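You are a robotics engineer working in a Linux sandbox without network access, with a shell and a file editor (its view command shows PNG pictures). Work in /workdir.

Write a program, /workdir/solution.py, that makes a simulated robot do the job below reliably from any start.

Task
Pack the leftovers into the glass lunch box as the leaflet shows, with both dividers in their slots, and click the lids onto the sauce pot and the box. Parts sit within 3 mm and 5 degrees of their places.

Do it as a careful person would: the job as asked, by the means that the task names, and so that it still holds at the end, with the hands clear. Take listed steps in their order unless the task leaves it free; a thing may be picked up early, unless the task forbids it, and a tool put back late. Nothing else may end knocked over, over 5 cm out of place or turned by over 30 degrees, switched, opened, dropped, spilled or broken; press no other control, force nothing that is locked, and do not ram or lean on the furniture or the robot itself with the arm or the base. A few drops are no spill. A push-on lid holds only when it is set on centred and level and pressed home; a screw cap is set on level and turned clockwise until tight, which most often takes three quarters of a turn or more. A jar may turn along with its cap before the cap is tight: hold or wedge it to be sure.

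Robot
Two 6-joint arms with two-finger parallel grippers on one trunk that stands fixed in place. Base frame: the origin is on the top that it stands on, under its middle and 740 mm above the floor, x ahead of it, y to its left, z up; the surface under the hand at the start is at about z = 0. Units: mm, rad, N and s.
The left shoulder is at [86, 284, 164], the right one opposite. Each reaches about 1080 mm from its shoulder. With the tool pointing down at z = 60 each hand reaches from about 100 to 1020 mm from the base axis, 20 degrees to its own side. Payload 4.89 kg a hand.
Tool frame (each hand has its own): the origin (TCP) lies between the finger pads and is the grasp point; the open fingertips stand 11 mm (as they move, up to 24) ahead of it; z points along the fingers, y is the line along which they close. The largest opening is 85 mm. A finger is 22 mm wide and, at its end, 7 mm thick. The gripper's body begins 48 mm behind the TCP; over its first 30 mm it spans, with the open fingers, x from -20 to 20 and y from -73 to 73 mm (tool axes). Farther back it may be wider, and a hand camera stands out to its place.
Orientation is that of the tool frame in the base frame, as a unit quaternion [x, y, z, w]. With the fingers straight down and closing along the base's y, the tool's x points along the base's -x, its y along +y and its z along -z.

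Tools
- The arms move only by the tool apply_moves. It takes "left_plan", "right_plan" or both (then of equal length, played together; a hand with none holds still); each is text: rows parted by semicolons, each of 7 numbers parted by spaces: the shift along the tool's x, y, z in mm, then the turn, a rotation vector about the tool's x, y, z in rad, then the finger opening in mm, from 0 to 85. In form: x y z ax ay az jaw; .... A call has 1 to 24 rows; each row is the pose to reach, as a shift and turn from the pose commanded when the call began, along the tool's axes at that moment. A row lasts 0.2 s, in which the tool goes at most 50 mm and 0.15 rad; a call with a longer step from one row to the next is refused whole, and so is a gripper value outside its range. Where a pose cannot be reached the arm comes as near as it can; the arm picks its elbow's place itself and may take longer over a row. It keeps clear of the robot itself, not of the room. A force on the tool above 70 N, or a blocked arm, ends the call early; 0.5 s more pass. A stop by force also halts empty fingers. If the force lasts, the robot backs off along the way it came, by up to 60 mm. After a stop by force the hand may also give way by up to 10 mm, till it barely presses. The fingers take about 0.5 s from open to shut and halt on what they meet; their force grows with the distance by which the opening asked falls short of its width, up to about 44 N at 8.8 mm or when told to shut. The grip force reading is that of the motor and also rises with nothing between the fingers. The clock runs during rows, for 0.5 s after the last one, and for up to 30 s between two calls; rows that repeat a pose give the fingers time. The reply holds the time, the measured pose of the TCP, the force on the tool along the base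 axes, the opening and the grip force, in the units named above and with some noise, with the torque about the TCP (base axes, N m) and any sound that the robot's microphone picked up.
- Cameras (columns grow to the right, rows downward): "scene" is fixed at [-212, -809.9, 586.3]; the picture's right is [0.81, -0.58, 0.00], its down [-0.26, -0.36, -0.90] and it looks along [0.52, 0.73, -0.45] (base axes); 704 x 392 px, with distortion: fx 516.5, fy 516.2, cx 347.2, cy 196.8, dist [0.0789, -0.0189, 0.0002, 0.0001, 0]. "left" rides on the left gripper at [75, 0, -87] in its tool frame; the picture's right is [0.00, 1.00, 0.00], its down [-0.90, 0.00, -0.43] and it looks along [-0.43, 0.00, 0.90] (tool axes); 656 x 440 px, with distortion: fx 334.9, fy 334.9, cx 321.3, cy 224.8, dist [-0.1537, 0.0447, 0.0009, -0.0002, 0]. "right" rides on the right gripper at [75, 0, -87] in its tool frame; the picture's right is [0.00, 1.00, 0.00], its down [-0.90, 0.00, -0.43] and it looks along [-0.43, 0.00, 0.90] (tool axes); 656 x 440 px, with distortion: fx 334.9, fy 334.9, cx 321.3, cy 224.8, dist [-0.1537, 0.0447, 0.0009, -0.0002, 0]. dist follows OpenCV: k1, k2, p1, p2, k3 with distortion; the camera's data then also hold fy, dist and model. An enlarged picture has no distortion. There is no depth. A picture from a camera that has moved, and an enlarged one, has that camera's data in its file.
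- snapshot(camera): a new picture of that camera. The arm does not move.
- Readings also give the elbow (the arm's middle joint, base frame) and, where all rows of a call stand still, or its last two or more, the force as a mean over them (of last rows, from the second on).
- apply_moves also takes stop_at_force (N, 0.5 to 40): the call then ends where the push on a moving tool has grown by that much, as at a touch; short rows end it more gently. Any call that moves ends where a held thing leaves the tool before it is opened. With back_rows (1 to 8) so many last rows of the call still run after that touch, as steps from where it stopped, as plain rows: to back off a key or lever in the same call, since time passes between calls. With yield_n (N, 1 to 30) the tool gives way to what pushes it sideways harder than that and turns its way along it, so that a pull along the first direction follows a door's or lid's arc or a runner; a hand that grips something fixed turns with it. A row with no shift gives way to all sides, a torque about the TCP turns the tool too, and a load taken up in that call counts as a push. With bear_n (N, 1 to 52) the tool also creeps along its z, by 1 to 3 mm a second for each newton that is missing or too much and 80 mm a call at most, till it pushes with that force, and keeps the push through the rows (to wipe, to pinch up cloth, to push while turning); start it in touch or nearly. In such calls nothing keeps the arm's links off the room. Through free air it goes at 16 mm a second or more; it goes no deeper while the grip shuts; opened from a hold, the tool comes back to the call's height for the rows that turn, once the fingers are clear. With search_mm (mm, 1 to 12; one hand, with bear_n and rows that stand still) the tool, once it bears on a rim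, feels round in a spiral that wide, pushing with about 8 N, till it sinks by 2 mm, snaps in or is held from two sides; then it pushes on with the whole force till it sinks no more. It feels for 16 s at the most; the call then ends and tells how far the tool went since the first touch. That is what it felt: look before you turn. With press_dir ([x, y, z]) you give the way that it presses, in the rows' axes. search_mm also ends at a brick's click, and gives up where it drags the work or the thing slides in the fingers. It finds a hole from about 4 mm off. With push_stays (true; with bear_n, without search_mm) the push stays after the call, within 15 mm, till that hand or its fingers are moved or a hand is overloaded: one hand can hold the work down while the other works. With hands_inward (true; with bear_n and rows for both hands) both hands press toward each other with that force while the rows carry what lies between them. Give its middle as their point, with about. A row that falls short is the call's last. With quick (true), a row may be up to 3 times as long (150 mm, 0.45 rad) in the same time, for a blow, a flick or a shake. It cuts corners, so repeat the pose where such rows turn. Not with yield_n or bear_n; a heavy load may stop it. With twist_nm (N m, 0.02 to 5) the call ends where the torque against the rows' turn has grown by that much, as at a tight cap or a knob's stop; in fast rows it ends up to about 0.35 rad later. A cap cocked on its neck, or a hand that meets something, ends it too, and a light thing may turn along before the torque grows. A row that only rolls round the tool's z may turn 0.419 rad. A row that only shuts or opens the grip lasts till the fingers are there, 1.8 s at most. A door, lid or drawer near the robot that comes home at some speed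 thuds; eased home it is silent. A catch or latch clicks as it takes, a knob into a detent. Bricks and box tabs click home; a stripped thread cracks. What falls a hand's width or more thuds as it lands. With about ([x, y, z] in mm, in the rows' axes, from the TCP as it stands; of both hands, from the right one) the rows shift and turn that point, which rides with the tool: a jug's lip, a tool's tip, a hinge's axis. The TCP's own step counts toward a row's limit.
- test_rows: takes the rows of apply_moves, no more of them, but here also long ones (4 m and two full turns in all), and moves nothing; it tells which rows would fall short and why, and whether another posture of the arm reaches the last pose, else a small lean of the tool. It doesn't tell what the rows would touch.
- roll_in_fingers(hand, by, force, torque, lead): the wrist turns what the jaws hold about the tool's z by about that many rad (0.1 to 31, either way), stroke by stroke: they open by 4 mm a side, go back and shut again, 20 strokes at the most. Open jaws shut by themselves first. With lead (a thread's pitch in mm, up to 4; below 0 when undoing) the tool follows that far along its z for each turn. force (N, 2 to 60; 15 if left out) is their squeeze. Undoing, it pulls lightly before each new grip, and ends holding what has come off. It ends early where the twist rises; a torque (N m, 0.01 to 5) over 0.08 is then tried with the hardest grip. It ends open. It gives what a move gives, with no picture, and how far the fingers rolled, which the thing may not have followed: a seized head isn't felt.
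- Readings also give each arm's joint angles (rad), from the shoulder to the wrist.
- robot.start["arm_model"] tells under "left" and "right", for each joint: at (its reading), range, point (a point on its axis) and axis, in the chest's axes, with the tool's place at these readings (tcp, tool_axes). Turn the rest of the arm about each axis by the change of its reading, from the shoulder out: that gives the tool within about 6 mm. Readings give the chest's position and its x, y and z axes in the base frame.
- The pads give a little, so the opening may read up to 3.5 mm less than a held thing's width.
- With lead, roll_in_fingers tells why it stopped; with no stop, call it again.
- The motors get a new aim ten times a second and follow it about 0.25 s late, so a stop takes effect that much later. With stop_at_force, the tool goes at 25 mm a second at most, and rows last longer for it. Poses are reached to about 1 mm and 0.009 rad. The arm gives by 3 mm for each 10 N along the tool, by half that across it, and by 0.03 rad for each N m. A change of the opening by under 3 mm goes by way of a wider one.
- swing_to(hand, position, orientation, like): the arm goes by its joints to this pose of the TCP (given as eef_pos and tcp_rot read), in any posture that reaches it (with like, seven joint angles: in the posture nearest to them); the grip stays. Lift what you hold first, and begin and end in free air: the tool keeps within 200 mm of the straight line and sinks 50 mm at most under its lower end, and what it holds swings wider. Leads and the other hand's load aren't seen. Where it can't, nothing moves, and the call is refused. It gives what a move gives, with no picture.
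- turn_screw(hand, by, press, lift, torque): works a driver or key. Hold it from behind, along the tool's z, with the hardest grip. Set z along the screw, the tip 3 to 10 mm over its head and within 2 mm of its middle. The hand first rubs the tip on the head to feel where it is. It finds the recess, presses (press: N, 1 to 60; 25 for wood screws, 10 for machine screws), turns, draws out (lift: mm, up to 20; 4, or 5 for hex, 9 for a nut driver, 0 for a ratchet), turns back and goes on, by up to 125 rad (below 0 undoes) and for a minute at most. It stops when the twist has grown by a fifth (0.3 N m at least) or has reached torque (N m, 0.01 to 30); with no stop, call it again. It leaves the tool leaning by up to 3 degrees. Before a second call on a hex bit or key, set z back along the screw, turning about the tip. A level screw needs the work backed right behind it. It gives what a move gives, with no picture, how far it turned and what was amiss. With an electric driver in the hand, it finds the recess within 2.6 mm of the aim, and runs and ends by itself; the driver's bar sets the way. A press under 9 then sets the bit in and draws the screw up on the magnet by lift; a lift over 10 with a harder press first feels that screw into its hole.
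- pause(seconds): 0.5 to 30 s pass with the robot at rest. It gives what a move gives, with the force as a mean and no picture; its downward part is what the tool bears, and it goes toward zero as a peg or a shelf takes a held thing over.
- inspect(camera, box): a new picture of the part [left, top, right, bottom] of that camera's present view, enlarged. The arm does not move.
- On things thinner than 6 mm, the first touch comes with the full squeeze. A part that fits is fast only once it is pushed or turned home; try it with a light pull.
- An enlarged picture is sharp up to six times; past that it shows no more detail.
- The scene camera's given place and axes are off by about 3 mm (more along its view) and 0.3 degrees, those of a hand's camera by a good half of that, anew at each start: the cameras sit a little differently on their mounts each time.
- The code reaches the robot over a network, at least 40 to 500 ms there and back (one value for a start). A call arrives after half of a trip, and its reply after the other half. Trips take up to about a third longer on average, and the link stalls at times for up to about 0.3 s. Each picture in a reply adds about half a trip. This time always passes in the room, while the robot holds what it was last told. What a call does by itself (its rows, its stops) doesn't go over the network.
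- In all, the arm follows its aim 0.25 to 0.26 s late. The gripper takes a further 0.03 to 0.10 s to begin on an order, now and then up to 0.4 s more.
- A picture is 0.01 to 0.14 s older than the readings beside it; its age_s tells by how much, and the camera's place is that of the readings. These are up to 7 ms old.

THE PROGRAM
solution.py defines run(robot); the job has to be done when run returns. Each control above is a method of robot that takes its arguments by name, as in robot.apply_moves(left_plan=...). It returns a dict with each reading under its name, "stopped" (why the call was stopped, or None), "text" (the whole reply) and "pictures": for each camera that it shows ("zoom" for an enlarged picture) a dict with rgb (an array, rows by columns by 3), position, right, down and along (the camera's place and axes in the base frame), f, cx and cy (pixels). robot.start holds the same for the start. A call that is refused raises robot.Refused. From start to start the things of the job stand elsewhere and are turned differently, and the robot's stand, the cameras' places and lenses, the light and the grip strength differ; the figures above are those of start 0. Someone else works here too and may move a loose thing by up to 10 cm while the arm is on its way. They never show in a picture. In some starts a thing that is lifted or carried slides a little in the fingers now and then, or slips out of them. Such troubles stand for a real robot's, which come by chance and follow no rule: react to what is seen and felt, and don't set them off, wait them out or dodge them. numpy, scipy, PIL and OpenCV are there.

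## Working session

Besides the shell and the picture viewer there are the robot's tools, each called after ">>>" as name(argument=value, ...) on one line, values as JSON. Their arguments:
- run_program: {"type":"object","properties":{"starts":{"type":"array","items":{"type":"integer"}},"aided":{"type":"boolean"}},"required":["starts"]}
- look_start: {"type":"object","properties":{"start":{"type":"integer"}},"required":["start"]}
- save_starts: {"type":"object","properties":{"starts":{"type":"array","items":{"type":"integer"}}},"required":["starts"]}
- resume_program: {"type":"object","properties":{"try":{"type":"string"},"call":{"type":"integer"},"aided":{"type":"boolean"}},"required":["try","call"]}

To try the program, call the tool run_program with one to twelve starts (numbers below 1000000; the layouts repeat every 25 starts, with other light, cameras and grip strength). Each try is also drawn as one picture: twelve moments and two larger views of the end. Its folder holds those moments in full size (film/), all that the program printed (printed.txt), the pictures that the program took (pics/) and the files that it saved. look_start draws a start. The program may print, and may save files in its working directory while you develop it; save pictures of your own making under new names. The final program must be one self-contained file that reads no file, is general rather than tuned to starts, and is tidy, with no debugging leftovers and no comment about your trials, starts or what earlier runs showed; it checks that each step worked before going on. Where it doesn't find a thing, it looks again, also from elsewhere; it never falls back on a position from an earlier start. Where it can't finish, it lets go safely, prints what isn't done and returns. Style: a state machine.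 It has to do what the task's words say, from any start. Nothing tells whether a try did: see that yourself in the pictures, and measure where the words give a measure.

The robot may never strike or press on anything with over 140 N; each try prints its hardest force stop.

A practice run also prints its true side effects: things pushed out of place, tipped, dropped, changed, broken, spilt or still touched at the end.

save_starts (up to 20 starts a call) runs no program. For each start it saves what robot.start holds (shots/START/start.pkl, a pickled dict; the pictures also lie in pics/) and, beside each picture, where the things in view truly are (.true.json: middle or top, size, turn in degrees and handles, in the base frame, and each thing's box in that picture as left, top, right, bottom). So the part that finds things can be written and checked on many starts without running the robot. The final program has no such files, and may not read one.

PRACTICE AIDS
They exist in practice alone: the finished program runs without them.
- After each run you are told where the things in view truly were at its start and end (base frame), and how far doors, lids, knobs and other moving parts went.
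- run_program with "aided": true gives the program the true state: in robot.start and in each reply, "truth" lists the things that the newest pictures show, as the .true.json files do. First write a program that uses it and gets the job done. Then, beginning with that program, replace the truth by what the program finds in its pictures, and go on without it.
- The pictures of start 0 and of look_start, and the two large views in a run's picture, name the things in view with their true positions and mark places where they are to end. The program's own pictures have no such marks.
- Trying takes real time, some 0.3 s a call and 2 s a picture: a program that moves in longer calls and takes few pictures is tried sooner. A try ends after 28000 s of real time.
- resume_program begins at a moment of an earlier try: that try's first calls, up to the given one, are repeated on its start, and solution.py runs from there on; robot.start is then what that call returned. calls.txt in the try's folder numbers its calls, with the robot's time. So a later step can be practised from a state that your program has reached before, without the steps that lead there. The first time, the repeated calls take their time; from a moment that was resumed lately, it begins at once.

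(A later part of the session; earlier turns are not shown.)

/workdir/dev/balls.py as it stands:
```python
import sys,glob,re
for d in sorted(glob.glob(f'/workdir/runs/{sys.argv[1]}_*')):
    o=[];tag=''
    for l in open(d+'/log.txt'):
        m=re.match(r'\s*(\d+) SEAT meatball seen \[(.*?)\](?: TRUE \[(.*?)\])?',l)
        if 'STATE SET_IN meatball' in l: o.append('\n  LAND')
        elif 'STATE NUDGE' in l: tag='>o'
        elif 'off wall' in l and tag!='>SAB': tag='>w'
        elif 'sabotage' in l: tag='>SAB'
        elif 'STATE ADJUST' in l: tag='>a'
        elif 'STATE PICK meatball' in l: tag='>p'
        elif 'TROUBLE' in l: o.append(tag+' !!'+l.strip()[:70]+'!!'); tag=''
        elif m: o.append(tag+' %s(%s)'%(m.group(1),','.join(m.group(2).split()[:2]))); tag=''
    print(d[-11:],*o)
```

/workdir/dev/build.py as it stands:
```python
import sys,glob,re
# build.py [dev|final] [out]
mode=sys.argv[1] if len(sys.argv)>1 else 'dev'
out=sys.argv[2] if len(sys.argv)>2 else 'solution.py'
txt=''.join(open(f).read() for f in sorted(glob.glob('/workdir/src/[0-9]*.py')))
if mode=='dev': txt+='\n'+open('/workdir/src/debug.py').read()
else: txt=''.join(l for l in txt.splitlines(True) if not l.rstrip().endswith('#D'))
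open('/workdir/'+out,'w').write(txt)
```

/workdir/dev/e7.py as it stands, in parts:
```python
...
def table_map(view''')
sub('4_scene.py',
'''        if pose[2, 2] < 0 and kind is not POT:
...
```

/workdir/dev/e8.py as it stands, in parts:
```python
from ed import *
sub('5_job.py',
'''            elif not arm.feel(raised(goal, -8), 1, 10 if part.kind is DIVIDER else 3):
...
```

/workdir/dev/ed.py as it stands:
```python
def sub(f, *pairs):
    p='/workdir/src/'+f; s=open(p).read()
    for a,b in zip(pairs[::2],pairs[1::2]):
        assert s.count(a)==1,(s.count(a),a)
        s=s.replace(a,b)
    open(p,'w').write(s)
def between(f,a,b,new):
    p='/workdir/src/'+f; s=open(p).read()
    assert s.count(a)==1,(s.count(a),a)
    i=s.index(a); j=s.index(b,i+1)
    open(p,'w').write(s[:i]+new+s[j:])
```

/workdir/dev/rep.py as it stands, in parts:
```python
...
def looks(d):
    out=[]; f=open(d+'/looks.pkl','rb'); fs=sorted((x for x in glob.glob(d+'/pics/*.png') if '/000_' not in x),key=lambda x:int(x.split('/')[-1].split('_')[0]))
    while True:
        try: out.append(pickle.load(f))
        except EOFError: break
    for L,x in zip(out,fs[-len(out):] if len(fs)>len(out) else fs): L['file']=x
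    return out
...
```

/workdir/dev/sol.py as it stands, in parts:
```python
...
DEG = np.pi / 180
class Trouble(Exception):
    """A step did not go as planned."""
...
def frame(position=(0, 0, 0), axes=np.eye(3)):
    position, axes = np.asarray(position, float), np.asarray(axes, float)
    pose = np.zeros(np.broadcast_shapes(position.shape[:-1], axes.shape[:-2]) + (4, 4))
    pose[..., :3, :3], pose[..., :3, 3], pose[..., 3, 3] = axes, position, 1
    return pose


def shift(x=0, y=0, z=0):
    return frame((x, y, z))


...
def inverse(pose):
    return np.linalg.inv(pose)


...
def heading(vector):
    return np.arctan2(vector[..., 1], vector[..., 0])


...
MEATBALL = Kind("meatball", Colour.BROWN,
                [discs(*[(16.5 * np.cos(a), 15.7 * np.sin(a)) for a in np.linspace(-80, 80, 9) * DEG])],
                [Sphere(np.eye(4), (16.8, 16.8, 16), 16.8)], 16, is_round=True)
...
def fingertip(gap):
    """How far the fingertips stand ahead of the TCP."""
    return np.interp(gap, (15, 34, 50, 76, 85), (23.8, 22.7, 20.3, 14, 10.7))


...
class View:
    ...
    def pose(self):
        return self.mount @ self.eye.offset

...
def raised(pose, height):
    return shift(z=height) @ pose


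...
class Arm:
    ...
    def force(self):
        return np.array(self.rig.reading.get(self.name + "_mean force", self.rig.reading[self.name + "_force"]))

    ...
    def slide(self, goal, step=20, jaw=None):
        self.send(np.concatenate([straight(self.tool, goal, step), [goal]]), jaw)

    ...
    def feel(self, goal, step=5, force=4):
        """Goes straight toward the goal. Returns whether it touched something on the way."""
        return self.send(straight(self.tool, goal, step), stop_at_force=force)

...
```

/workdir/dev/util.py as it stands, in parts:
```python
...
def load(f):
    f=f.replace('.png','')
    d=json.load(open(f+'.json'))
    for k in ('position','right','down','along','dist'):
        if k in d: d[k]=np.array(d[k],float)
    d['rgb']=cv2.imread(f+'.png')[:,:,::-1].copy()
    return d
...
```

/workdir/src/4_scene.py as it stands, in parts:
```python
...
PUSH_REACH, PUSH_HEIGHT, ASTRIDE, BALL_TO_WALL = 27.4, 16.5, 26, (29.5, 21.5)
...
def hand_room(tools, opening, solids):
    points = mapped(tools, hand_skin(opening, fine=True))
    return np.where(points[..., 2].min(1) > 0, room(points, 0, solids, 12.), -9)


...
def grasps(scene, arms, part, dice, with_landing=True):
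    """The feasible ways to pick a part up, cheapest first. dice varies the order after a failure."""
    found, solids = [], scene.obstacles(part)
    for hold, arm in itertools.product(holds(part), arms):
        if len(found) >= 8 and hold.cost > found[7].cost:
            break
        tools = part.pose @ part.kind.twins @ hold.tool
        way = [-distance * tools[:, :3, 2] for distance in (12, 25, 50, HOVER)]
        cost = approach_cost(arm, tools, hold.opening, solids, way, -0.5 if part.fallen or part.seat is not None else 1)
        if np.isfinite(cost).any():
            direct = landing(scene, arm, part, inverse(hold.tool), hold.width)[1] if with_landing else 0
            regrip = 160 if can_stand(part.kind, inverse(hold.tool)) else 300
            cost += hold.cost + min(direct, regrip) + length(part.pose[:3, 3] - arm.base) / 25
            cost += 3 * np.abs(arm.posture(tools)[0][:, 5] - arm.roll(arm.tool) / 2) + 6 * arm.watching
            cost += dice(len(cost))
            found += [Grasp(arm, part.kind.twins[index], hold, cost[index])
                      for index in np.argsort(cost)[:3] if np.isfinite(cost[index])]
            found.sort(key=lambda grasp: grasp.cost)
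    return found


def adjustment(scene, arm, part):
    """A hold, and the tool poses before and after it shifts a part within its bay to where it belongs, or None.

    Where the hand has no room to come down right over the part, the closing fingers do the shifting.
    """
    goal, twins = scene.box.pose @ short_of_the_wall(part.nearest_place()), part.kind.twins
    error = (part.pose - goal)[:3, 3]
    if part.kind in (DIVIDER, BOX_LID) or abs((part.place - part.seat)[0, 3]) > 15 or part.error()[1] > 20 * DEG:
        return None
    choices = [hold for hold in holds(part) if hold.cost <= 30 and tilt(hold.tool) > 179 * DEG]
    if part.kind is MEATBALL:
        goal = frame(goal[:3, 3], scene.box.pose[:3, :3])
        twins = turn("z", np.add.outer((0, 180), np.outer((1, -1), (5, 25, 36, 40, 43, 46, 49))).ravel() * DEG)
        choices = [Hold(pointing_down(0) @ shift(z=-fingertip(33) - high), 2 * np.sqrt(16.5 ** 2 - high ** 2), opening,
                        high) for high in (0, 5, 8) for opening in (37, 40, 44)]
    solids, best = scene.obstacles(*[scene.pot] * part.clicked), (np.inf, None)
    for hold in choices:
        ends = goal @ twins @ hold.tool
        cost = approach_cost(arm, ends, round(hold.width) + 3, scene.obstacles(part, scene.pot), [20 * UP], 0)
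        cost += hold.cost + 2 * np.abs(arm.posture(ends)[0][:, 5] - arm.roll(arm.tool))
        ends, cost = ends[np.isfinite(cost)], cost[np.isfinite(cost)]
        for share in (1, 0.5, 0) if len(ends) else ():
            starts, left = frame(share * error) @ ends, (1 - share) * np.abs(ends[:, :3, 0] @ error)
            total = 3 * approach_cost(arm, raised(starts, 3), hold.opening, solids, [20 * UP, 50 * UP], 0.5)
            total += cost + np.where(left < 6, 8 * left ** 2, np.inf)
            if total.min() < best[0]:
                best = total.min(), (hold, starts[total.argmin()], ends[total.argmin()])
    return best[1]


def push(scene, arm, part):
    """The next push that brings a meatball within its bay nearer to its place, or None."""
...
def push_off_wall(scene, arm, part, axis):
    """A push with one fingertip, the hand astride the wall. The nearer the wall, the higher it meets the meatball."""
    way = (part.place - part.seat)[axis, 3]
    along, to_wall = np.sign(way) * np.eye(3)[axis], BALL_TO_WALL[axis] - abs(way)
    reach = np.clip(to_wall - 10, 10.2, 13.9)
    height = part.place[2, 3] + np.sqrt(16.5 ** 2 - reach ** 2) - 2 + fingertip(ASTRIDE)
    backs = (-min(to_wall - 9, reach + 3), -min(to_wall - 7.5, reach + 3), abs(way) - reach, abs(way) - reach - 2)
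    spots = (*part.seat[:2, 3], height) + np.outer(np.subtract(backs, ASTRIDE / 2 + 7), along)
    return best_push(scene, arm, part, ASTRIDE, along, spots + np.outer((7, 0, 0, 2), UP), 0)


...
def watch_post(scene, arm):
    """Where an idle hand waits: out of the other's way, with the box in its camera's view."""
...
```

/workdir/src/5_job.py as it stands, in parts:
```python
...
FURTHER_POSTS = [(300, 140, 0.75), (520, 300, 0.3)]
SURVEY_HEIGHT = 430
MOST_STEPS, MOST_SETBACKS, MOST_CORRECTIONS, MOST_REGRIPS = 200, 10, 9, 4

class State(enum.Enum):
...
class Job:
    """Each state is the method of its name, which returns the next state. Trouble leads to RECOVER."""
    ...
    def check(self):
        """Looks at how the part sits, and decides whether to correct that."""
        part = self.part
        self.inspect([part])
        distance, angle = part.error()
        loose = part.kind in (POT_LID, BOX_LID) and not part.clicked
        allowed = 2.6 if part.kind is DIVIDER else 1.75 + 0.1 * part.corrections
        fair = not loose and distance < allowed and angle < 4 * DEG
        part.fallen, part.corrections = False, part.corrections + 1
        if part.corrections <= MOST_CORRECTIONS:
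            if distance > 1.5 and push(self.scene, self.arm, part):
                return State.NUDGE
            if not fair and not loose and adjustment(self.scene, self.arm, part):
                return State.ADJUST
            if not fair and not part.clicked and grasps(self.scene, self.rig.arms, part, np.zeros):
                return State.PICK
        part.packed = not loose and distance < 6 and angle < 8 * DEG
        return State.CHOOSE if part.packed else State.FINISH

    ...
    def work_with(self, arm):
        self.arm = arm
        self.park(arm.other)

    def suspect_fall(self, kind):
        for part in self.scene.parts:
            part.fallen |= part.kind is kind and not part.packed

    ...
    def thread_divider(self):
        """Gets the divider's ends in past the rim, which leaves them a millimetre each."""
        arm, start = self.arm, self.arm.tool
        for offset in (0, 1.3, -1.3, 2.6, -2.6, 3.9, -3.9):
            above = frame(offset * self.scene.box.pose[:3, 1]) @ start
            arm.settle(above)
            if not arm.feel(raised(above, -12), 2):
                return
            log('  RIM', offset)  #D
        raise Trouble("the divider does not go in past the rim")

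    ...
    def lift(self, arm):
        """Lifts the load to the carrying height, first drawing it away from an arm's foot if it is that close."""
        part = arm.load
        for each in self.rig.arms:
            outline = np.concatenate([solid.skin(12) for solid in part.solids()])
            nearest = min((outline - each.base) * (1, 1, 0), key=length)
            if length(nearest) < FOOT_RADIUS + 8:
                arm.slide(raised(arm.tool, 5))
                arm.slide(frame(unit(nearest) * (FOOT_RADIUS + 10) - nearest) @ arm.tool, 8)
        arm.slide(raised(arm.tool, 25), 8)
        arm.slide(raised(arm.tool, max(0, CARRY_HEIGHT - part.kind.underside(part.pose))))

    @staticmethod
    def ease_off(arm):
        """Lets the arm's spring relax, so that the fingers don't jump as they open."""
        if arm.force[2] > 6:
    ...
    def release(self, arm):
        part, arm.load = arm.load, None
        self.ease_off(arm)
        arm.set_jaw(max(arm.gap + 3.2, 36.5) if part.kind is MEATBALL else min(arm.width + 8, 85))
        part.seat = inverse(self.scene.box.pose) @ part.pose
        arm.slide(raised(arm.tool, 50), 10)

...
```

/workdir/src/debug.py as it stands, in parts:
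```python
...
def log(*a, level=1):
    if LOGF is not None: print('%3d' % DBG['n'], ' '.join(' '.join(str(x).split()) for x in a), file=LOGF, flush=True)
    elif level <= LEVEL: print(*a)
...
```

```bash
cd /workdir; f(){ awk -v a=$2 -v b=$3 '$1>=a && $1<=b' runs/027_start$1/log.txt | grep -v "fit survey\| test \| cand " | awk '!($2=="mv" && ($5==2 || $0 ~ / g 8[45]/))' | cut -c1-135; echo; }; f 78 162 166; grep -B1 "TROUBLE" runs/027_start78/log.txt | cut -c1-100; f 56 311 334; f 56 72 125; f 77 76 86
```

```text
162 fit track lunch box [188.1 77.1 30. ] tilt 0.0 q 1.0 ERR [1.1 1.1 0. ] y0.3 truetilt 0
162 fit track meatball [233.3 127.8 22. ] tilt 0.0 q 1.0 ERR [0.3 1.8 0. ] truetilt 0
162 SEAT meatball seen [ 9.6 -4.2 -0. ] TRUE [ 9.2 -3.7 0. ] yaw -6.0 tilt 0
162 STATE NUDGE meatball 267.2
162 NOTE off wall [ 9.6 -4.2]
163 mv l 268.9 3 [202.5, 122.7, 116.5] F [-0.6, 0.8, 0.6] g 26.2 0.1
164 mv l 270.1 3 [202.7, 122.6, 116.6] F [0.5, 0.3, 0.2] g 26.2 0.0
166 mv l 274.2 12 [203.0, 124.4, 72.9] F [3.2, 0.1, 1.1] g 26.3 1.3 stop_at_force=4 stopped in row 12 (left hand): the force on the too
166 TROUBLE the fingers met something beside the meatball
166 STATE RECOVER meatball 274.2

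166 mv l 274.2 12 [203.0, 124.4, 72.9] F [3.2, 0.1, 1.1] g 26.3 1.3 stop_at_force=4 stopped in row 1
166 TROUBLE the fingers met something beside the meatball
--
190 mv l 313.7 12 [201.5, 123.3, 74.3] F [1.0, -0.2, 0.4] g 25.3 0.2 stop_at_force=4 stopped in row 
190 TROUBLE the fingers met something beside the meatball
--
213 mv l 350.6 11 [202.1, 122.8, 73.4] F [1.3, 0.0, -0.2] g 25.6 0.1 stop_at_force=4 stopped in row 
213 TROUBLE the fingers met something beside the meatball
--
236 mv l 388.6 12 [199.4, 123.5, 74.8] F [-0.3, -0.2, 1.4] g 25.7 0.1 stop_at_force=4 stopped in row
236 TROUBLE the fingers met something beside the meatball
311 mv l 499.6 7 [182.8, -30.0, 108.5] F [0.3, 0.1, 0.2] g 26.1 0.0
311 STATE CHECK meatball 499.6
313 fit track lunch box [220.5 -39.7 30. ] tilt 0.0 q 1.0 ERR [0.5 0.3 0. ] y-0.4 truetilt 0
313 fit track meatball [146.6 -24.7 22. ] tilt 0.0 q 1.0 ERR [ 0.6 -0.7 0. ] truetilt 0
313 SEAT meatball seen [-12.8 -2.7 -0. ] TRUE [-13.2 -1.1 0. ] yaw -61.0 tilt 0
313 STATE PICK meatball 502.0
314 grasp left cost 75/0 open 49 tilt 0
315 mv l 527.7 7 [147.7, -25.2, 142.0] F [0.3, -0.6, 0.0] g 49.0 0.1
316 fit track meatball [146.7 -24.6 22. ] tilt 0.0 q 0.85 ERR [ 0.7 -0.6 0. ] truetilt 0
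317 mv l 529.7 4 [145.6, -22.7, 100.3] F [0.1, 0.1, 0.4] g 49.0 0.0
318 fit track meatball [146.7 -24.8 22. ] tilt 0.0 q 0.86 ERR [ 0.7 -0.8 0. ] truetilt 0
323 mv l 538.0 13 [147.0, -24.2, 42.9] F [-0.1, -0.1, -0.3] g 49.0 0.1 stop_at_force=4
325 mv l 545.3 3 [146.5, -25.0, 41.4] F [-2.9, 1.1, 2.0] g 35.6 25.5
326 mv l 547.0 5 [146.8, -25.3, 64.8] F [0.6, 0.1, -4.1] g 35.6 26.1
327 mv l 548.5 4 [146.5, -25.6, 106.6] F [-1.0, -0.4, -5.6] g 36.7 29.1
327 STATE CARRY meatball 548.5
328 mv l 551.0 7 [159.1, -25.4, 107.4] F [0.6, 0.4, -4.7] g 36.7 28.5
329 fit track lunch box [220.5 -39.7 30. ] tilt 0.0 q 0.11 ERR [ 14.5 44.3 -32. ] y39.4 truetilt 20
329 TROUBLE the box is not where it was
329 STATE RECOVER meatball 551.0
330 mv l 552.8 3 [159.8, -23.9, 130.2] F [0.3, -1.4, -5.7] g 38.0 29.1
332 STATE CARRY meatball 552.8
333 mv l 556.2 7 [163.1, -26.7, 109.2] F [-0.8, 0.6, -0.8] g 26.0 0.1
334 fit track lunch box [201.7 -76.2 30. ] tilt 0.0 q 0.76 ERR [-4.3 5.8 0. ] y0.5 truetilt 0
334 TROUBLE the meatball is no longer in the fingers
334 STATE RECOVER meatball 556.2

 74 mv r 129.7 8 [223.6, 150.2, 59.3] F [-0.6, -0.7, 0.5] g 19.9 0.1 stop_at_force=4
 77 mv r 133.4 3 [224.7, 150.4, 59.0] F [0.2, -1.0, 0.8] g 3.9 25.5
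 78 mv r 135.1 5 [223.6, 150.6, 83.3] F [-0.7, -0.3, 0.2] g 3.9 25.0
 79 mv r 136.6 4 [224.1, 151.0, 125.2] F [0.1, 0.3, -0.1] g 3.9 24.6
 79 STATE CARRY divider 136.6
 80 mv r 139.4 10 [249.3, -45.2, 126.2] F [-0.7, -0.2, 0.1] g 3.9 25.3
 81 fit track lunch box [220.9 -39.7 30. ] tilt 0.0 q 1.0 ERR [0.9 0.3 0. ] y-0.3 truetilt 0
 82 fit held divider [249.5 -46.2 96.3] tilt 0.5 q 0.97 ERR [ 0.5 0.8 -1.7] y0.5 truetilt 0
 82 fit prior divider [249.3 -45.7 97.7] tilt 0.4 q 0.97 ERR [ 0.3 1.3 -0.3] y0.8 truetilt 0
 82 landing [0. 0. 0.] 0 0 0.0
 84 STATE SET_IN divider 142.5
 85 mv r 144.4 6 [252.6, -46.8, 110.7] F [0.7, 0.5, -0.1] g 3.9 25.0 stop_at_force=4 stopped in row 6 (right hand): the force on the to
 85 RIM 0
 88 mv r 148.4 6 [251.2, -44.3, 111.1] F [-0.2, 0.4, 0.1] g 3.9 25.1 stop_at_force=4 stopped in row 5 (right hand): the force on the to
 88 RIM 1.3
 92 mv r 153.7 7 [250.7, -46.6, 110.6] F [0.0, 0.4, -0.3] g 3.9 25.0 stop_at_force=4 stopped in row 6 (right hand): the force on the to
 92 RIM -1.3
 96 mv r 158.9 6 [252.3, -44.5, 111.8] F [-0.8, -2.2, -0.5] g 3.9 24.9 stop_at_force=4 stopped in row 5 (right hand): the force on the 
 96 RIM 2.6
 98 mv r 162.0 7 [251.3, -48.1, 112.4] F [0.7, 0.8, -0.2] g 3.9 25.6 stop_at_force=4 stopped in row 7 (right hand): the force on the to
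 98 RIM -2.6
100 mv r 164.9 7 [249.9, -43.3, 112.0] F [-0.9, 0.0, 0.9] g 3.9 24.7 stop_at_force=4 stopped in row 6 (right hand): the force on the to
100 RIM 3.9
104 mv r 169.9 6 [250.4, -49.8, 112.9] F [0.6, -0.5, 0.5] g 3.9 25.6 stop_at_force=4 stopped in row 4 (right hand): the force on the to
104 RIM -3.9
104 TROUBLE the divider does not go in past the rim
104 STATE RECOVER divider 169.9
105 mv r 171.2 3 [250.1, -48.4, 131.0] F [0.4, 0.1, -1.1] g 3.9 25.5
107 STATE CARRY divider 171.2
109 fit track lunch box [220.8 -39.9 30. ] tilt 0.0 q 0.99 ERR [0.8 0.1 0. ] y-0.3 truetilt 0
110 fit held divider [251.3 -47.4 96.6] tilt 0.3 q 0.97 ERR [ 0.3 0.6 -1.4] y0.4 truetilt 0
110 fit prior divider [251.3 -47.2 96.9] tilt 0.3 q 0.97 ERR [ 0.3 0.8 -1.1] y0.5 truetilt 0
110 landing [0. 0. 0.] 0 0 0.0
114 STATE SET_IN divider 178.7
115 mv r 180.6 6 [251.5, -45.4, 107.7] F [-0.2, 0.0, -0.4] g 3.9 25.6 stop_at_force=4
116 mv r 183.1 9 [251.5, -45.3, 63.7] F [-0.1, -0.3, -0.7] g 3.9 25.7 stop_at_force=9
117 mv r 185.8 12 [251.0, -44.8, 58.9] F [-0.7, 0.5, 0.1] g 3.9 24.8 stop_at_force=10 stopped in row 10 (right hand): the force on the 
117 touch at [-0.5 0.6 -1.8]
118 mv r 187.3 3 [250.9, -45.8, 59.0] F [0.1, -0.7, 0.5] g 12.0 0.1
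119 mv r 189.2 6 [250.1, -44.2, 109.9] F [-0.6, -0.5, -0.3] g 12.0 0.0
119 STATE CHECK divider 189.2
121 fit track lunch box [221. -39.8 30. ] tilt 0.0 q 0.98 ERR [1. 0.2 0. ] y-0.3 truetilt 0
121 fit track divider [251.2 -45.6 30.5] tilt 0.0 q 1.0 ERR [ 1.2 0.4 -0.5] y-0.5 truetilt 0
121 SEAT divider seen [-0.3 1.3 0. ] TRUE [-0.4 0.9 0.5] yaw 0.0 tilt 0
121 STATE CHOOSE divider 190.5
121 STATE PICK meatball 190.5
122 grasp right cost 85/0 open 49 tilt 0
123 mv r 198.6 16 [242.3, 350.3, 133.4] F [0.0, -0.2, -0.5] g 49.2 0.0
124 fit track meatball [241.5 349.1 16. ] tilt 0.0 q 1.0 ERR [2.5 0.1 0. ] truetilt 0
125 mv r 200.7 5 [239.5, 346.4, 72.3] F [-0.3, -0.2, -0.5] g 49.2 0.1

 76 mv l 124.9 5 [266.5, 70.1, 83.3] F [-0.4, -0.3, -0.3] g 4.1 24.5
 77 mv l 126.3 4 [265.6, 69.9, 125.1] F [-0.7, -0.4, 0.0] g 4.1 24.4
 77 STATE CARRY divider 126.3
 78 mv l 128.9 10 [366.0, -190.4, 124.3] F [0.0, 0.1, 0.3] g 4.1 23.8
 79 fit track lunch box [ 363.4 -159.5 30. ] tilt 0.0 q 1.0 ERR [0.4 0.5 0. ] y0.3 truetilt 0
 80 fit held divider [ 365.6 -190.2 95.5] tilt 0.2 q 1.0 ERR [ 0.6 -0.2 -0.5] y0.4 truetilt 0
 80 fit prior divider [ 365.6 -190.4 95.8] tilt 0.2 q 1.0 ERR [ 0.6 -0.4 -0.2] y0.4 truetilt 0
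 80 landing [0. 0. 0.] 0 0 0.0
 81 STATE SET_IN divider 130.5
 82 mv l 132.2 6 [365.1, -190.2, 106.8] F [0.5, -0.3, 0.4] g 4.1 24.1 stop_at_force=4
 83 mv l 134.7 9 [365.0, -190.6, 64.0] F [-0.5, 0.4, 4.1] g 4.1 24.3 stop_at_force=9
 84 mv l 136.3 13 [365.0, -190.7, 64.0] F [-0.9, 0.4, 0.1] g 4.1 23.7 stop_at_force=10 stopped in row 5 (left hand): the force on the t
 84 touch at [-0.1 -0.5 4.7]
 84 TROUBLE the divider met something on its way in
 84 STATE RECOVER divider 136.3
 85 mv l 138.3 7 [363.5, -191.4, 129.9] F [0.2, -0.5, -0.8] g 4.1 24.0
```

```bash
cd /workdir; python3 - <<'E'
import glob,re,collections,numpy as np
D=collections.defaultdict(list)
for d in glob.glob('runs/01[6-9]_*')+glob.glob('runs/02[0-37]_*'):
    L=open(d+'/log.txt').read().split('\n'); prev=None
    for i,l in enumerate(L):
        m=re.match(r'\s*\d+ STATE (\w+) (.*) [\d.]+$',l)
        if m:
            if m.group(1)=='CARRY' and prev=='PICK':
                f=[float(re.search(r'F \[.*, .*, (.*?)\]',x).group(1)) for x in L[i-2:i]]
                D[m.group(2)].append(f)
            prev=m.group(1)
for k,v in D.items():
    v=np.array(v); print(k,len(v),v.mean(0).round(2),v.std(0).round(2),np.sort(v[:,0])[:4],np.sort(v[:,1])[:4])
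E
```

```text
Traceback (most recent call last):
  File "<stdin>", line 4, in <module>
FileNotFoundError: [Errno 2] No such file or directory: 'runs/019_start4/log.txt'
```

```bash
cd /workdir; python3 - <<'E'
import glob,re,collections,numpy as np
D=collections.defaultdict(list)
for d in glob.glob('runs/01[6-8]_*')+glob.glob('runs/02[0-37]_*'):
    L=open(d+'/log.txt').read().split('\n'); prev=None
    for i,l in enumerate(L):
        m=re.match(r'\s*\d+ STATE (\w+) (.*) [\d.]+$',l)
        if m:
            if m.group(1)=='CARRY' and prev=='PICK':
                f=[float(re.search(r'F \[[^]]*, (.*?)\]',x).group(1)) for x in L[i-2:i]]
                D[m.group(2)].append(f)
            prev=m.group(1)
for k,v in D.items():
    v=np.array(v); print(k,len(v),v.mean(0).round(2),v.std(0).round(2),np.sort(v[:,0])[:4],np.sort(v[:,1])[:4])
E
```

```text
divider 125 [-0.2  -0.16] [0.45 0.57] [-1.7 -1.1 -1.  -1. ] [-1.7 -1.6 -1.4 -1.4]
meatball 285 [-0.22 -0.25] [0.55 0.57] [-4.1 -1.4 -1.3 -1.3] [-5.6 -1.8 -1.6 -1.5]
cornbread 146 [-0.59 -0.5 ] [0.49 0.53] [-2.1 -2.1 -1.6 -1.5] [-2.  -1.6 -1.6 -1.4]
sauce pot 69 [-0.46 -0.45] [0.51 0.4 ] [-1.5 -1.4 -1.4 -1.4] [-1.6 -1.3 -1.2 -1.1]
pot lid 69 [-0.01 -0.15] [0.41 0.5 ] [-0.9 -0.9 -0.7 -0.7] [-1.6 -1.2 -1.2 -1. ]
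box lid 49 [-1.14 -1.12] [0.84 0.81] [-5.1 -3.9 -2.3 -2.1] [-4.2 -3.3 -2.4 -2.4]
```

```bash
cd /workdir; grep -B2 "STATE CARRY box lid" runs/0{16,17,18,20,21,22,23}_*/log.txt | grep -E "F \[[^]]*, -[3-9]\." | cut -c1-140; f(){ awk -v a=$2 -v b=$3 '$1>=a && $1<=b' runs/$1/log.txt | grep -v "fit survey\| test \| cand " | awk '!($2=="mv" && ($5==2 || $0 ~ / g 8[45]/))' | cut -c1-185; echo; }; f 023_start55 336 400
```

```text
runs/016_start2/log.txt-360 mv l 590.2 5 [254.7, -438.5, 71.7] F [-2.8, -0.2, -3.9] g 14.1 16.8
runs/016_start2/log.txt-361 mv l 591.7 4 [256.7, -438.4, 122.4] F [1.8, -2.9, -4.2] g 16.0 20.2
runs/017_start27/log.txt-366 mv r 572.4 5 [257.1, -434.6, 72.5] F [-1.3, -1.0, -5.1] g 13.9 28.1
runs/017_start27/log.txt-367 mv r 573.8 4 [258.6, -436.3, 122.3] F [3.4, -4.0, -3.3] g 15.5 31.3
336 mv r 508.9 8 [201.4, -177.5, 49.0] F [0.5, 0.6, 0.3] g 29.5 0.0 stop_at_force=4
338 mv r 511.5 3 [200.6, -176.7, 48.1] F [0.9, -0.5, 0.3] g 14.0 26.6
339 mv r 513.1 5 [200.2, -177.0, 72.6] F [-0.6, -0.1, -0.9] g 3.6 0.0
340 mv r 514.2 4 [199.3, -176.3, 87.9] F [-0.3, 0.2, -0.2] g 3.6 0.0 stopped in row 3 (right hand): the held thing left the tool; the commanded pose is now the
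340 TROUBLE stopped in row 3 (right hand): the held thing left the tool; the commanded pose is now the measured one
340 STATE RECOVER box lid 514.2
341 mv r 515.8 5 [198.6, -176.8, 129.8] F [0.6, -0.6, 0.5] g 3.6 0.1
341 STATE SURVEY box lid 515.8
357 plate 0.85
357 wall 0.04 (np.float64(684.0), np.float64(89.99999999999999))
357 wall 0.04 (np.float64(730.0), np.float64(0.0))
357 STATE CHOOSE box lid 534.6
357 STATE STUDY box lid 534.6
369 fit study box lid [ 200.7 -179.3 20. ] tilt 0.3 q 0.99 ERR [ 0.7 -0.3 -1. ] y0.6 truetilt 0
369 fit study box lid [ 200.7 -179.3 20. ] tilt 0.3 q 0.99 ERR [ 0.7 -0.3 -1. ] y0.6 truetilt 0
369 fit study box lid [ 200.7 -179.3 20. ] tilt 0.3 q 1.0 ERR [ 0.7 -0.3 -1. ] y0.6 truetilt 0
369 fit study box lid [ 200.7 -179.3 20. ] tilt 0.4 q 0.99 ERR [ 0.7 -0.3 -1. ] y0.6 truetilt 0
369 STATE PICK box lid 560.4
370 grasp right cost 27/0 open 30 tilt 0
371 mv r 567.2 18 [202.4, -178.5, 147.8] F [-0.5, 0.2, 0.3] g 30.2 0.0
372 fit track box lid [ 200.4 -179.2 20.5] tilt 0.0 q 1.0 ERR [ 0.4 -0.2 -0.5] y0.5 truetilt 0
373 mv r 569.1 5 [199.4, -179.5, 87.8] F [-0.5, -1.0, 0.0] g 30.2 0.1
374 fit track box lid [ 200.4 -178.9 20.5] tilt 0.0 q 1.0 ERR [ 0.4 0.1 -0.5] y0.5 truetilt 0
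379 mv r 575.5 8 [200.6, -179.5, 47.7] F [-0.1, -0.1, -0.3] g 30.2 0.1 stop_at_force=4
380 mv r 577.0 3 [200.5, -179.5, 47.8] F [-0.6, -1.0, 1.6] g 13.9 23.5
381 mv r 578.6 5 [200.7, -179.0, 72.3] F [0.1, -0.1, -1.3] g 13.9 23.3
382 mv r 580.0 4 [201.1, -179.4, 121.1] F [0.1, 0.1, -1.9] g 13.9 24.1
382 STATE CARRY box lid 580.0
383 mv r 582.6 10 [368.2, 42.3, 119.0] F [0.3, 0.1, -0.7] g 13.9 24.2
385 fit held box lid [368. 42. 91.1] tilt 0.1 q 1.0 ERR [ 1. 0. -0.9] y0.1 truetilt 0
385 fit prior box lid [368.3 42.3 91.7] tilt 0.3 q 1.0 ERR [ 1.3 0.3 -0.3] y0.2 truetilt 0
385 landing [0. 0. 0.] 180 0 0.0
389 STATE SET_IN box lid 587.2
390 mv r 588.5 3 [369.6, 41.5, 102.4] F [0.4, 0.5, -0.8] g 13.9 24.3 stop_at_force=9
391 mv r 590.5 13 [369.5, 41.3, 98.3] F [0.6, 2.3, -0.4] g 13.9 23.8 stop_at_force=3 stopped in row 7 (right hand): the force on the tool changed by as much as was asked; the
391 touch at [-0.2 -0.4 0.9]
391 STATE CLICK box lid 590.5
392 mv r 595.3 21 [371.2, 41.8, 88.4] F [-1.6, -4.6, 30.5] g 13.6 23.3 stop_at_force=36 heard: snap
393 mv r 596.7 4 [371.3, 41.8, 88.4] F [-1.5, -0.8, 12.2] g 13.6 22.6
395 mv r 599.5 3 [371.3, 41.8, 88.4] F [-0.5, -0.4, -0.3] g 22.1 0.0
396 mv r 601.5 7 [368.7, 42.1, 136.2] F [0.5, 0.2, -0.3] g 22.1 0.1
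396 STATE CHECK box lid 601.5
398 fit track box lid [369.8 41.1 68.8] tilt 0.1 q 1.0 ERR [ 0.8 -0.9 -1.2] y-0.4 truetilt 0
398 SEAT box lid seen [ 0. 0. -0.7] TRUE [0. 0. 0.5] yaw 0.0 tilt 0
398 STATE CHOOSE box lid 602.8
398 STATE FINISH None 602.8
```

```bash
cd /workdir/dev; python3 - <<'E'
from ed import *
sub('4_scene.py',
'''        if np.isfinite(cost).any():
            direct =''','''        if np.isfinite(cost).any():
            cost[hand_room(tools, hold.width + 3, solids) < -1] = np.inf
            direct =''',
'''    way = (part.place - part.seat)[axis, 3]
    along, to_wall = np.sign(way) * np.eye(3)[axis], BALL_TO_WALL[axis] - abs(way)
    reach = np.clip(to_wall - 10, 10.2, 13.9)
    height = part.place[2, 3] + np.sqrt(16.5 ** 2 - reach ** 2) - 2 + fingertip(ASTRIDE)
    backs = (-min(to_wall - 9, reach + 3), -min(to_wall - 7.5, reach + 3), abs(way) - reach, abs(way) - reach - 2)
    spots = (*part.seat[:2, 3], height) + np.outer(np.subtract(backs, ASTRIDE / 2 + 7), along)
''','''    way = (part.place - part.seat)[:3, 3]
    along, distance = np.sign(way[axis]) * np.eye(3)[axis], abs(way[axis])
    aside, to_wall = np.clip(way[1 - axis], -4.5, 4.5) * np.eye(3)[1 - axis], BALL_TO_WALL[axis] - distance
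    reach = np.clip(to_wall - 10, 10.2, 13.9)
    height = part.place[2, 3] + np.sqrt(16.5 ** 2 - reach ** 2) - 2 + fingertip(ASTRIDE)
    backs = (-min(to_wall - 9, reach + 3), -min(to_wall - 7.5, reach + 3), distance - reach, distance - reach - 2)
    spots = (*part.seat[:2, 3], height) + aside + np.outer(np.subtract(backs, ASTRIDE / 2 + 7), along)
''',
'''        for share in (1, 0.5, 0) if len(ends) else ():
            starts, left = frame(share * error) @ ends, (1 - share) * np.abs(ends[:, :3, 0] @ error)
''','''        for shares in ((1, 1, 0), (1, 0, 0), (0.5, 0.5, 0), (0, 0, 0)) if len(ends) else ():
            errors = error @ ends[:, :3, :3]
            starts, left = ends @ frame(errors * shares), (1 - shares[0]) * np.abs(errors[:, 0])
''')
sub('5_job.py',
'''            if distance > 1.5 and push(self.scene, self.arm, part):
                return State.NUDGE
            if not fair and not loose and adjustment(self.scene, self.arm, part):
                return State.ADJUST
            if not fair and not part.clicked and grasps(self.scene, self.rig.arms, part, np.zeros):
                return State.PICK
''','''            if distance > 1.5 and self.engage_arm_for(push):
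                return State.NUDGE
            if not fair and not loose and self.engage_arm_for(adjustment):
                return State.ADJUST
            if not fair and not part.clicked and grasps(self.scene, self.rig.arms, part, np.zeros):
                return State.PICK
            if not fair and part.kind is MEATBALL:
                return State.REVIEW
''',
'''    def suspect_fall(self, kind):''','''    def engage_arm_for(self, correction):
        """Goes on with an arm that can make the correction. Returns whether there is one."""
        for arm in (self.arm, self.arm.other):
            if correction(self.scene, arm, self.part):
                self.work_with(arm)
                return True
        return False

    def suspect_fall(self, kind):''',
'(0, 1.3, -1.3, 2.6, -2.6, 3.9, -3.9)','(0, 1.2, -1.2, 0.4, -0.4, 2.2, -2.2, 0, 3.4, -3.4)',
'''        arm.slide(raised(arm.tool, 25), 8)
''','''        arm.slide(raised(arm.tool, 25), 8)
        if arm.force[2] < -HEAVIEST_LOAD:
            arm.feel(raised(arm.tool, -25), 3, 8)
            self.release(arm)
            raise Trouble(f"something came along with the {part.kind.name}")
''','SURVEY_HEIGHT = 430\n','SURVEY_HEIGHT, HEAVIEST_LOAD = 430, 3.2\n')
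E
cd ..; python3 dev/build.py dev; python3 dev/build.py dev dev/sol.py; cat > dev/t6.py <<'E'
from rep import *
import pickle
S.LEVEL=0
class R: start=pickle.load(open('/workdir/shots/6/start.pkl','rb'))
L=[x for x in looks('/workdir/runs/027_start56') if x['n']==313][0]
job=Job(R); sc=job.scene
for t,(n,p) in zip(sc.things,L['things']): t.pose=p
for a in job.rig.arms: a.post=watch_post(sc,a)
part=sc.meatballs[2]
for e in [(-12.8,-2.7),(-8,0),(-4,0),(-2.5,0),(12.8,2),(0,3),(0,5.4),(2,5)]:
    part.seat=shift(*e)@part.place; part.pose=sc.box.pose@part.seat; t=time.time()
    print(e,[bool(push(sc,a,part)) for a in job.rig.arms],[(x:=adjustment(sc,a,part)) and (x[0].opening,x[0].cost,(inverse(sc.box.pose)@x[1])[:2,3].round(1),round(heading((inverse(sc.box.pose)@x[1])[:3,0])/DEG)) for a in job.rig.arms],len(grasps(sc,job.rig.arms,part,np.zeros)),round(time.time()-t,1))
E
python3 dev/t6.py
```

```text
(-12.8, -2.7) [False, False] [None, None] 0 12.8
(-8, 0) [False, False] [(40, 8, array([-62.5,   0. ]), 134), (40, 8, array([-62.5,  -0. ]), -134)] 0 4.4
(-4, 0) [False, False] [(37, 8, array([-64.5,   0. ]), 137), (37, 8, array([-64.5,  -0. ]), -137)] 0 4.6
(-2.5, 0) [False, False] [(37, 8, array([-63.7,   1.2]), 134), (37, 8, array([-63.7,  -1.2]), -134)] 0 4.7
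(12.8, 2) [True, True] [None, None] 0 9.2
(0, 3) [False, False] [(37, 8, array([-62.5,   3. ]), 46), (37, 8, array([-62.5,   3. ]), -134)] 4 5.4
(0, 5.4) [False, False] [(37, 8, array([-62.5,   5.4]), 49), (37, 8, array([-62.5,   5.4]), -131)] 0 4.5
(2, 5) [True, True] [(37, 8, array([-61.5,   2.5]), 134), (37, 8, array([-61.5,   2.5]), -46)] 0 4.6
```

>>> run_program(starts=[78,81,82,83,84,86], aided=true)

```text
start 78: the program ran to its end; ended at 655 s after 396 calls; force stops 0; side effects: none; picture: runs/028_start78/film.png
truly, at the start (base frame, mm): glass lunch box middle [187.0, 76.0, 30.0], turned 9.0 degrees; divider middle [271.0, 250.0, 31.0], turned -81.0 degrees; divider middle [279.0, 203.0, 31.0], turned -81.0 degrees; meatball middle [515.0, 325.0, 16.0], turned -65.0 degrees; meatball middle [453.0, 325.0, 16.0], turned 145.0 degrees; meatball middle [433.0, 103.0, 16.0], turned -55.0 degrees; cornbread middle [553.0, 419.0, 17.0], turned -34.0 degrees; sauce pot middle [213.0, -180.0, 18.0], turned -50.0 degrees; sauce pot lid middle [343.0, -21.0, 6.0], turned -29.0 degrees; lunch box lid middle [488.0, -265.0, 21.0], turned 164.0 degrees; supper plate middle [360.0, 442.0, 10.0], turned -90.0 degrees; leaflet middle [605.0, 61.0, 133.0], turned -92.0 degrees; drying block middle [275.0, 226.0, 12.0], turned -81.0 degrees
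truly, at the end (base frame, mm): glass lunch box middle [189.0, 79.0, 30.0], turned 8.0 degrees; divider middle [220.0, 82.0, 31.0], turned 8.0 degrees; divider middle [158.0, 75.0, 31.0], turned -172.0 degrees; meatball middle [256.0, 51.0, 22.0], turned -171.0 degrees; meatball middle [250.0, 87.0, 22.0], turned 143.0 degrees; meatball middle [245.0, 125.0, 22.0], turned -14.0 degrees; cornbread middle [553.0, 419.0, 17.0], turned -34.0 degrees; sauce pot middle [213.0, -180.0, 18.0], turned -50.0 degrees; sauce pot lid middle [343.0, -21.0, 6.0], turned -29.0 degrees; lunch box lid middle [488.0, -265.0, 21.0], turned 164.0 degrees; supper plate middle [360.0, 442.0, 10.0], turned -90.0 degrees; drying block middle [275.0, 227.0, 12.0], turned -81.0 degrees
Not done: cornbread, sauce pot, pot lid, box lid.
setbacks 0

start 81: the program ran to its end; ended at 344 s after 153 calls; force stops 0; side effects: none; picture: runs/028_start81/film.png
truly, at the start (base frame, mm): glass lunch box middle [220.0, -40.0, 30.0], turned 167.0 degrees; divider middle [224.0, 149.0, 31.0], turned -72.0 degrees; divider middle [239.0, 104.0, 31.0], turned -72.0 degrees; meatball middle [239.0, 349.0, 16.0], turned -171.0 degrees; meatball middle [411.0, 139.0, 16.0], turned 165.0 degrees; meatball middle [601.0, 382.0, 16.0], turned -75.0 degrees; cornbread middle [84.0, 160.0, 17.0], turned -95.0 degrees; sauce pot middle [392.0, -59.0, 18.0], turned 173.0 degrees; sauce pot lid middle [402.0, 24.0, 6.0], turned -3.0 degrees; lunch box lid middle [287.0, -300.0, 21.0], turned -30.0 degrees; leaflet middle [619.0, -78.0, 133.0], turned -88.0 degrees; supper plate middle [360.0, 342.0, 10.0], turned -90.0 degrees
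truly, at the end (base frame, mm): glass lunch box middle [219.0, -40.0, 30.0], turned 167.0 degrees; divider middle [249.0, -48.0, 31.0], turned -13.0 degrees; divider middle [189.0, -33.0, 31.0], turned -13.0 degrees; meatball middle [141.0, -61.0, 22.0], turned -174.0 degrees; meatball middle [411.0, 139.0, 16.0], turned 165.0 degrees; meatball middle [601.0, 382.0, 16.0], turned -75.0 degrees; cornbread middle [84.0, 160.0, 17.0], turned -95.0 degrees; sauce pot middle [392.0, -59.0, 18.0], turned 173.0 degrees; sauce pot lid middle [402.0, 24.0, 6.0], turned -3.0 degrees; lunch box lid middle [287.0, -300.0, 21.0], turned -30.0 degrees; supper plate middle [360.0, 342.0, 10.0], turned -90.0 degrees; drying block middle [231.0, 127.0, 12.0], turned -72.0 degrees
Not done: meatball, meatball, meatball, cornbread, sauce pot, pot lid, box lid.
setbacks 0

start 82: the program ran to its end; ended at 305 s after 176 calls; force stops 0; side effects: none; picture: runs/028_start82/film.png
truly, at the start (base frame, mm): glass lunch box middle [205.0, 15.0, 30.0], turned -177.0 degrees; divider middle [218.0, 188.0, 31.0], turned -88.0 degrees; divider middle [220.0, 140.0, 31.0], turned -88.0 degrees; meatball middle [386.0, 22.0, 16.0], turned -44.0 degrees; meatball middle [471.0, 241.0, 16.0], turned -100.0 degrees; meatball middle [363.0, 403.0, 21.0], turned -144.0 degrees; cornbread middle [173.0, 313.0, 17.0], turned -166.0 degrees; sauce pot middle [220.0, -133.0, 18.0], turned 29.0 degrees; sauce pot lid middle [367.0, -206.0, 6.0], turned -64.0 degrees; lunch box lid middle [345.0, -400.0, 21.0], turned 159.0 degrees; leaflet middle [627.0, -2.0, 133.0], turned -92.0 degrees; supper plate middle [418.0, 376.0, 10.0], turned -87.0 degrees; drying block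 middle [219.0, 164.0, 12.0], turned -88.0 degrees
truly, at the end (base frame, mm): glass lunch box middle [206.0, 15.0, 30.0], turned -177.0 degrees; divider middle [237.0, 16.0, 31.0], turned -177.0 degrees; divider middle [176.0, 12.0, 31.0], turned -177.0 degrees; meatball middle [139.0, -28.0, 22.0], turned 14.0 degrees; meatball middle [471.0, 241.0, 16.0], turned -100.0 degrees; meatball middle [363.0, 403.0, 21.0], turned -144.0 degrees; cornbread middle [173.0, 313.0, 17.0], turned -166.0 degrees; sauce pot middle [220.0, -133.0, 18.0], turned 29.0 degrees; sauce pot lid middle [367.0, -206.0, 6.0], turned -64.0 degrees; lunch box lid middle [345.0, -400.0, 21.0], turned 159.0 degrees; supper plate middle [418.0, 376.0, 10.0], turned -87.0 degrees; drying block middle [219.0, 164.0, 12.0], turned -88.0 degrees
Not done: meatball, meatball, meatball, cornbread, sauce pot, pot lid, box lid.
setbacks 0

start 83: the program ran to its end; ended at 621 s after 355 calls; force stops 0; side effects: none; picture: runs/028_start83/film.png
truly, at the start (base frame, mm): glass lunch box middle [267.0, -10.0, 30.0], turned 179.0 degrees; divider middle [291.0, 253.0, 31.0], turned -74.0 degrees; divider middle [304.0, 207.0, 31.0], turned -74.0 degrees; meatball middle [355.0, 102.0, 16.0], turned -164.0 degrees; meatball middle [293.0, 445.0, 16.0], turned 97.0 degrees; meatball middle [195.0, 233.0, 16.0], turned -14.0 degrees; cornbread middle [510.0, 427.0, 22.0], turned -126.0 degrees; sauce pot middle [456.0, -249.0, 18.0], turned 5.0 degrees; sauce pot lid middle [442.0, 170.0, 6.0], turned -134.0 degrees; lunch box lid middle [245.0, -330.0, 21.0], turned -32.0 degrees; leaflet middle [623.0, 33.0, 133.0], turned -92.0 degrees; supper plate middle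 [496.0, 400.0, 10.0], turned -73.0 degrees; drying block middle [298.0, 230.0, 12.0], turned -74.0 degrees
truly, at the end (base frame, mm): glass lunch box middle [267.0, -7.0, 30.0], turned 180.0 degrees; divider middle [298.0, -8.0, 31.0], turned 179.0 degrees; divider middle [235.0, -8.0, 31.0], turned 0.0 degrees; meatball middle [205.0, -8.0, 22.0], turned -163.0 degrees; meatball middle [204.0, -45.0, 22.0], turned 75.0 degrees; meatball middle [205.0, 31.0, 22.0], turned 29.0 degrees; cornbread middle [510.0, 427.0, 22.0], turned -126.0 degrees; sauce pot middle [456.0, -249.0, 18.0], turned 5.0 degrees; sauce pot lid middle [442.0, 170.0, 6.0], turned -134.0 degrees; lunch box lid middle [245.0, -330.0, 21.0], turned -32.0 degrees; supper plate middle [496.0, 400.0, 10.0], turned -73.0 degrees; drying block middle [297.0, 232.0, 12.0], turned -74.0 degrees
Not done: cornbread, sauce pot, pot lid, box lid.
setbacks 0

start 84: the program ran to its end; ended at 621 s after 350 calls; force stops 0; side effects: none; picture: runs/028_start84/film.png
truly, at the start (base frame, mm): glass lunch box middle [402.0, -85.0, 30.0], turned -12.0 degrees; divider middle [415.0, 168.0, 31.0], turned -109.0 degrees; divider middle [400.0, 122.0, 31.0], turned -109.0 degrees; meatball middle [374.0, 493.0, 16.0], turned -63.0 degrees; meatball middle [463.0, 247.0, 16.0], turned 12.0 degrees; meatball middle [561.0, 426.0, 16.0], turned -34.0 degrees; sauce pot middle [212.0, 29.0, 18.0], turned -164.0 degrees; sauce pot lid middle [485.0, -399.0, 6.0], turned -26.0 degrees; lunch box lid middle [281.0, -335.0, 21.0], turned -101.0 degrees; leaflet middle [633.0, -32.0, 133.0], turned -91.0 degrees; drying block middle [407.0, 145.0, 12.0], turned -109.0 degrees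; supper plate middle [360.0, 342.0, 10.0], turned -90.0 degrees
truly, at the end (base frame, mm): glass lunch box middle [402.0, -84.0, 30.0], turned -12.0 degrees; divider middle [372.0, -77.0, 31.0], turned 168.0 degrees; divider middle [433.0, -91.0, 31.0], turned 168.0 degrees; meatball middle [333.0, -108.0, 22.0], turned 39.0 degrees; meatball middle [342.0, -70.0, 22.0], turned -35.0 degrees; meatball middle [350.0, -33.0, 22.0], turned 25.0 degrees; cornbread middle [103.0, 226.0, 17.0], turned -102.0 degrees; sauce pot middle [212.0, 29.0, 18.0], turned -164.0 degrees; sauce pot lid middle [485.0, -399.0, 6.0], turned -26.0 degrees; lunch box lid middle [281.0, -335.0, 21.0], turned -101.0 degrees; supper plate middle [360.0, 342.0, 10.0], turned -90.0 degrees; drying block middle [408.0, 146.0, 12.0], turned -109.0 degrees
Not done: cornbread, sauce pot, pot lid, box lid. Last trouble: the meatball met something on its way in.
setbacks 1

start 86: the program ran to its end; ended at 181 s after 98 calls; force stops 0; side effects: none; picture: runs/028_start86/film.png
truly, at the start (base frame, mm): glass lunch box middle [377.0, -1.0, 30.0], turned 91.0 degrees; divider middle [219.0, 291.0, 31.0], turned -76.0 degrees; divider middle [231.0, 244.0, 31.0], turned -76.0 degrees; meatball middle [292.0, 135.0, 16.0], turned -115.0 degrees; meatball middle [394.0, 545.0, 16.0], turned 24.0 degrees; cornbread middle [543.0, 340.0, 17.0], turned -133.0 degrees; sauce pot middle [143.0, 22.0, 18.0], turned 5.0 degrees; sauce pot lid middle [240.0, -37.0, 6.0], turned 81.0 degrees; lunch box lid middle [324.0, -300.0, 21.0], turned 160.0 degrees; leaflet middle [567.0, 61.0, 133.0], turned -88.0 degrees; supper plate middle [310.0, 442.0, 10.0], turned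 -90.0 degrees; drying block middle [225.0, 268.0, 12.0], turned -76.0 degrees
truly, at the end (base frame, mm): glass lunch box middle [377.0, -1.0, 30.0], turned 91.0 degrees; divider middle [378.0, -32.0, 31.0], turned -89.0 degrees; divider middle [376.0, 29.0, 31.0], turned -89.0 degrees; meatball middle [155.0, 619.0, 16.0], turned 81.0 degrees; meatball middle [292.0, 135.0, 16.0], turned -115.0 degrees; meatball middle [394.0, 545.0, 16.0], turned 24.0 degrees; cornbread middle [543.0, 340.0, 17.0], turned -133.0 degrees; sauce pot middle [143.0, 22.0, 18.0], turned 5.0 degrees; sauce pot lid middle [240.0, -37.0, 6.0], turned 81.0 degrees; lunch box lid middle [324.0, -300.0, 21.0], turned 160.0 degrees; supper plate middle [310.0, 442.0, 10.0], turned -90.0 degrees; drying block middle [225.0, 266.0, 12.0], turned -76.0 degrees
The left hand could not be taken away: the left arm has no clear way
Not done: meatball, meatball, meatball, cornbread, sauce pot, pot lid, box lid. Last trouble: the left arm has no clear way.
setbacks 11
```

```bash
cd /workdir; python3 dev/balls.py 028
```

```text
028_start78 
  LAND >p 110(-1.1,15.2) >o 122(-0.5,3.8) >o 132(-0.,-2.1) >w 144(-0.3,0.2) >SAB 170(8.7,-5.2) >w 184(-1.2,-5.) >w 194(-0.6,-1.7) >w 206(-0.6,0.4) 
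  LAND >p 233(1.2,-13.4) >o 247(-0.8,-3.8) >o 261(0.,-0.4) >SAB 282(6.7,3.1) >w 295(-1.9,3.3) >w 310(-1.9,-0.4) >w 322(-0.3,-0.9) 
  LAND >p 348(-0.6,-0.1) >SAB 358(-8.,0.8) >w 373(-0.6,2.2) >a 393(0.2,1.)  395(-0.8,0.3)  395(-0.4,-0.9)  395(-0.,1.)
028_start81 
  LAND >p 112(-9.,12.) >o 122(-9.,4.6) >o 137(-9.,0.)  139(-8.9,0.)  141(-8.9,-0.)  143(-8.9,0.)  145(-8.9,0.)  147(-8.9,-0.)  149(-8.9,-0.)  151(-8.9,0.)
028_start82 
  LAND >p 131(-7.,13.1) >o 146(-7.6,5.2) >o 161(-8.1,-0.1)  163(-8.1,-0.1)  165(-8.1,-0.)  167(-8.2,-0.)  169(-8.1,-0.1)  171(-8.,-0.1)  173(-8.1,-0.1)  175(-8.,-0.)
028_start83 
  LAND >p 115(-0.1,11.3) >o 130(-1.,5.7) >o 145(0.1,1.) >SAB 161(12.6,1.6) >w 174(2.4,1.8) >w 190(-1.5,1.1) >o 201(-1.6,0.6) 
  LAND >p 229(-10.5,-15.2) >w 241(-1.2,-14.3) >o 256(-1.2,-4.1) >o 269(-0.5,0.) 
  LAND >p 296(0.9,-1.5) >a 312(0.1,-1.) >SAB 328(3.6,-0.5) >w 340(1.8,-1.1) >w 351(1.,-1.5)  353(-1.3,0.5)  353(-0.1,-0.1)  353(1.,-1.5)
028_start84 
  LAND >p !!114 TROUBLE the meatball met something on its way in!! 
  LAND  130(-0.3,12.4) >o 143(-0.5,5.) >o 156(-0.2,0.) 
  LAND >p 183(1.8,-10.4) >o 196(0.4,-5.6) >o 211(-0.3,0.4) >SAB 233(6.7,5.) >w 244(-0.6,4.8) >w 256(-0.3,3.4) >w 272(-0.7,0.7) 
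  LAND >p 302(0.9,2.) >a 320(-0.5,0.4) >SAB 332(9.7,0.4) >w 347(-0.4,1.4)  349(-0.6,-0.3)  349(-0.4,0.8)  349(-0.4,1.3)
028_start86 >p !!97 TROUBLE the meatball is not where it was!!  !!98 TROUBLE the left arm has no clear way!!  !!98 TROUBLE the left arm has no clear way!!  !!98 TROUBLE the left arm has no clear way!!  !!98 TROUBLE the left arm has no clear way!!  !!98 TROUBLE the left arm has no clear way!!  !!98 TROUBLE the left arm has no clear way!!  !!98 TROUBLE the left arm has no clear way!!  !!98 TROUBLE the left arm has no clear way!!  !!98 TROUBLE the left arm has no clear way!!  !!98 TROUBLE the left arm has no clear way!!
```

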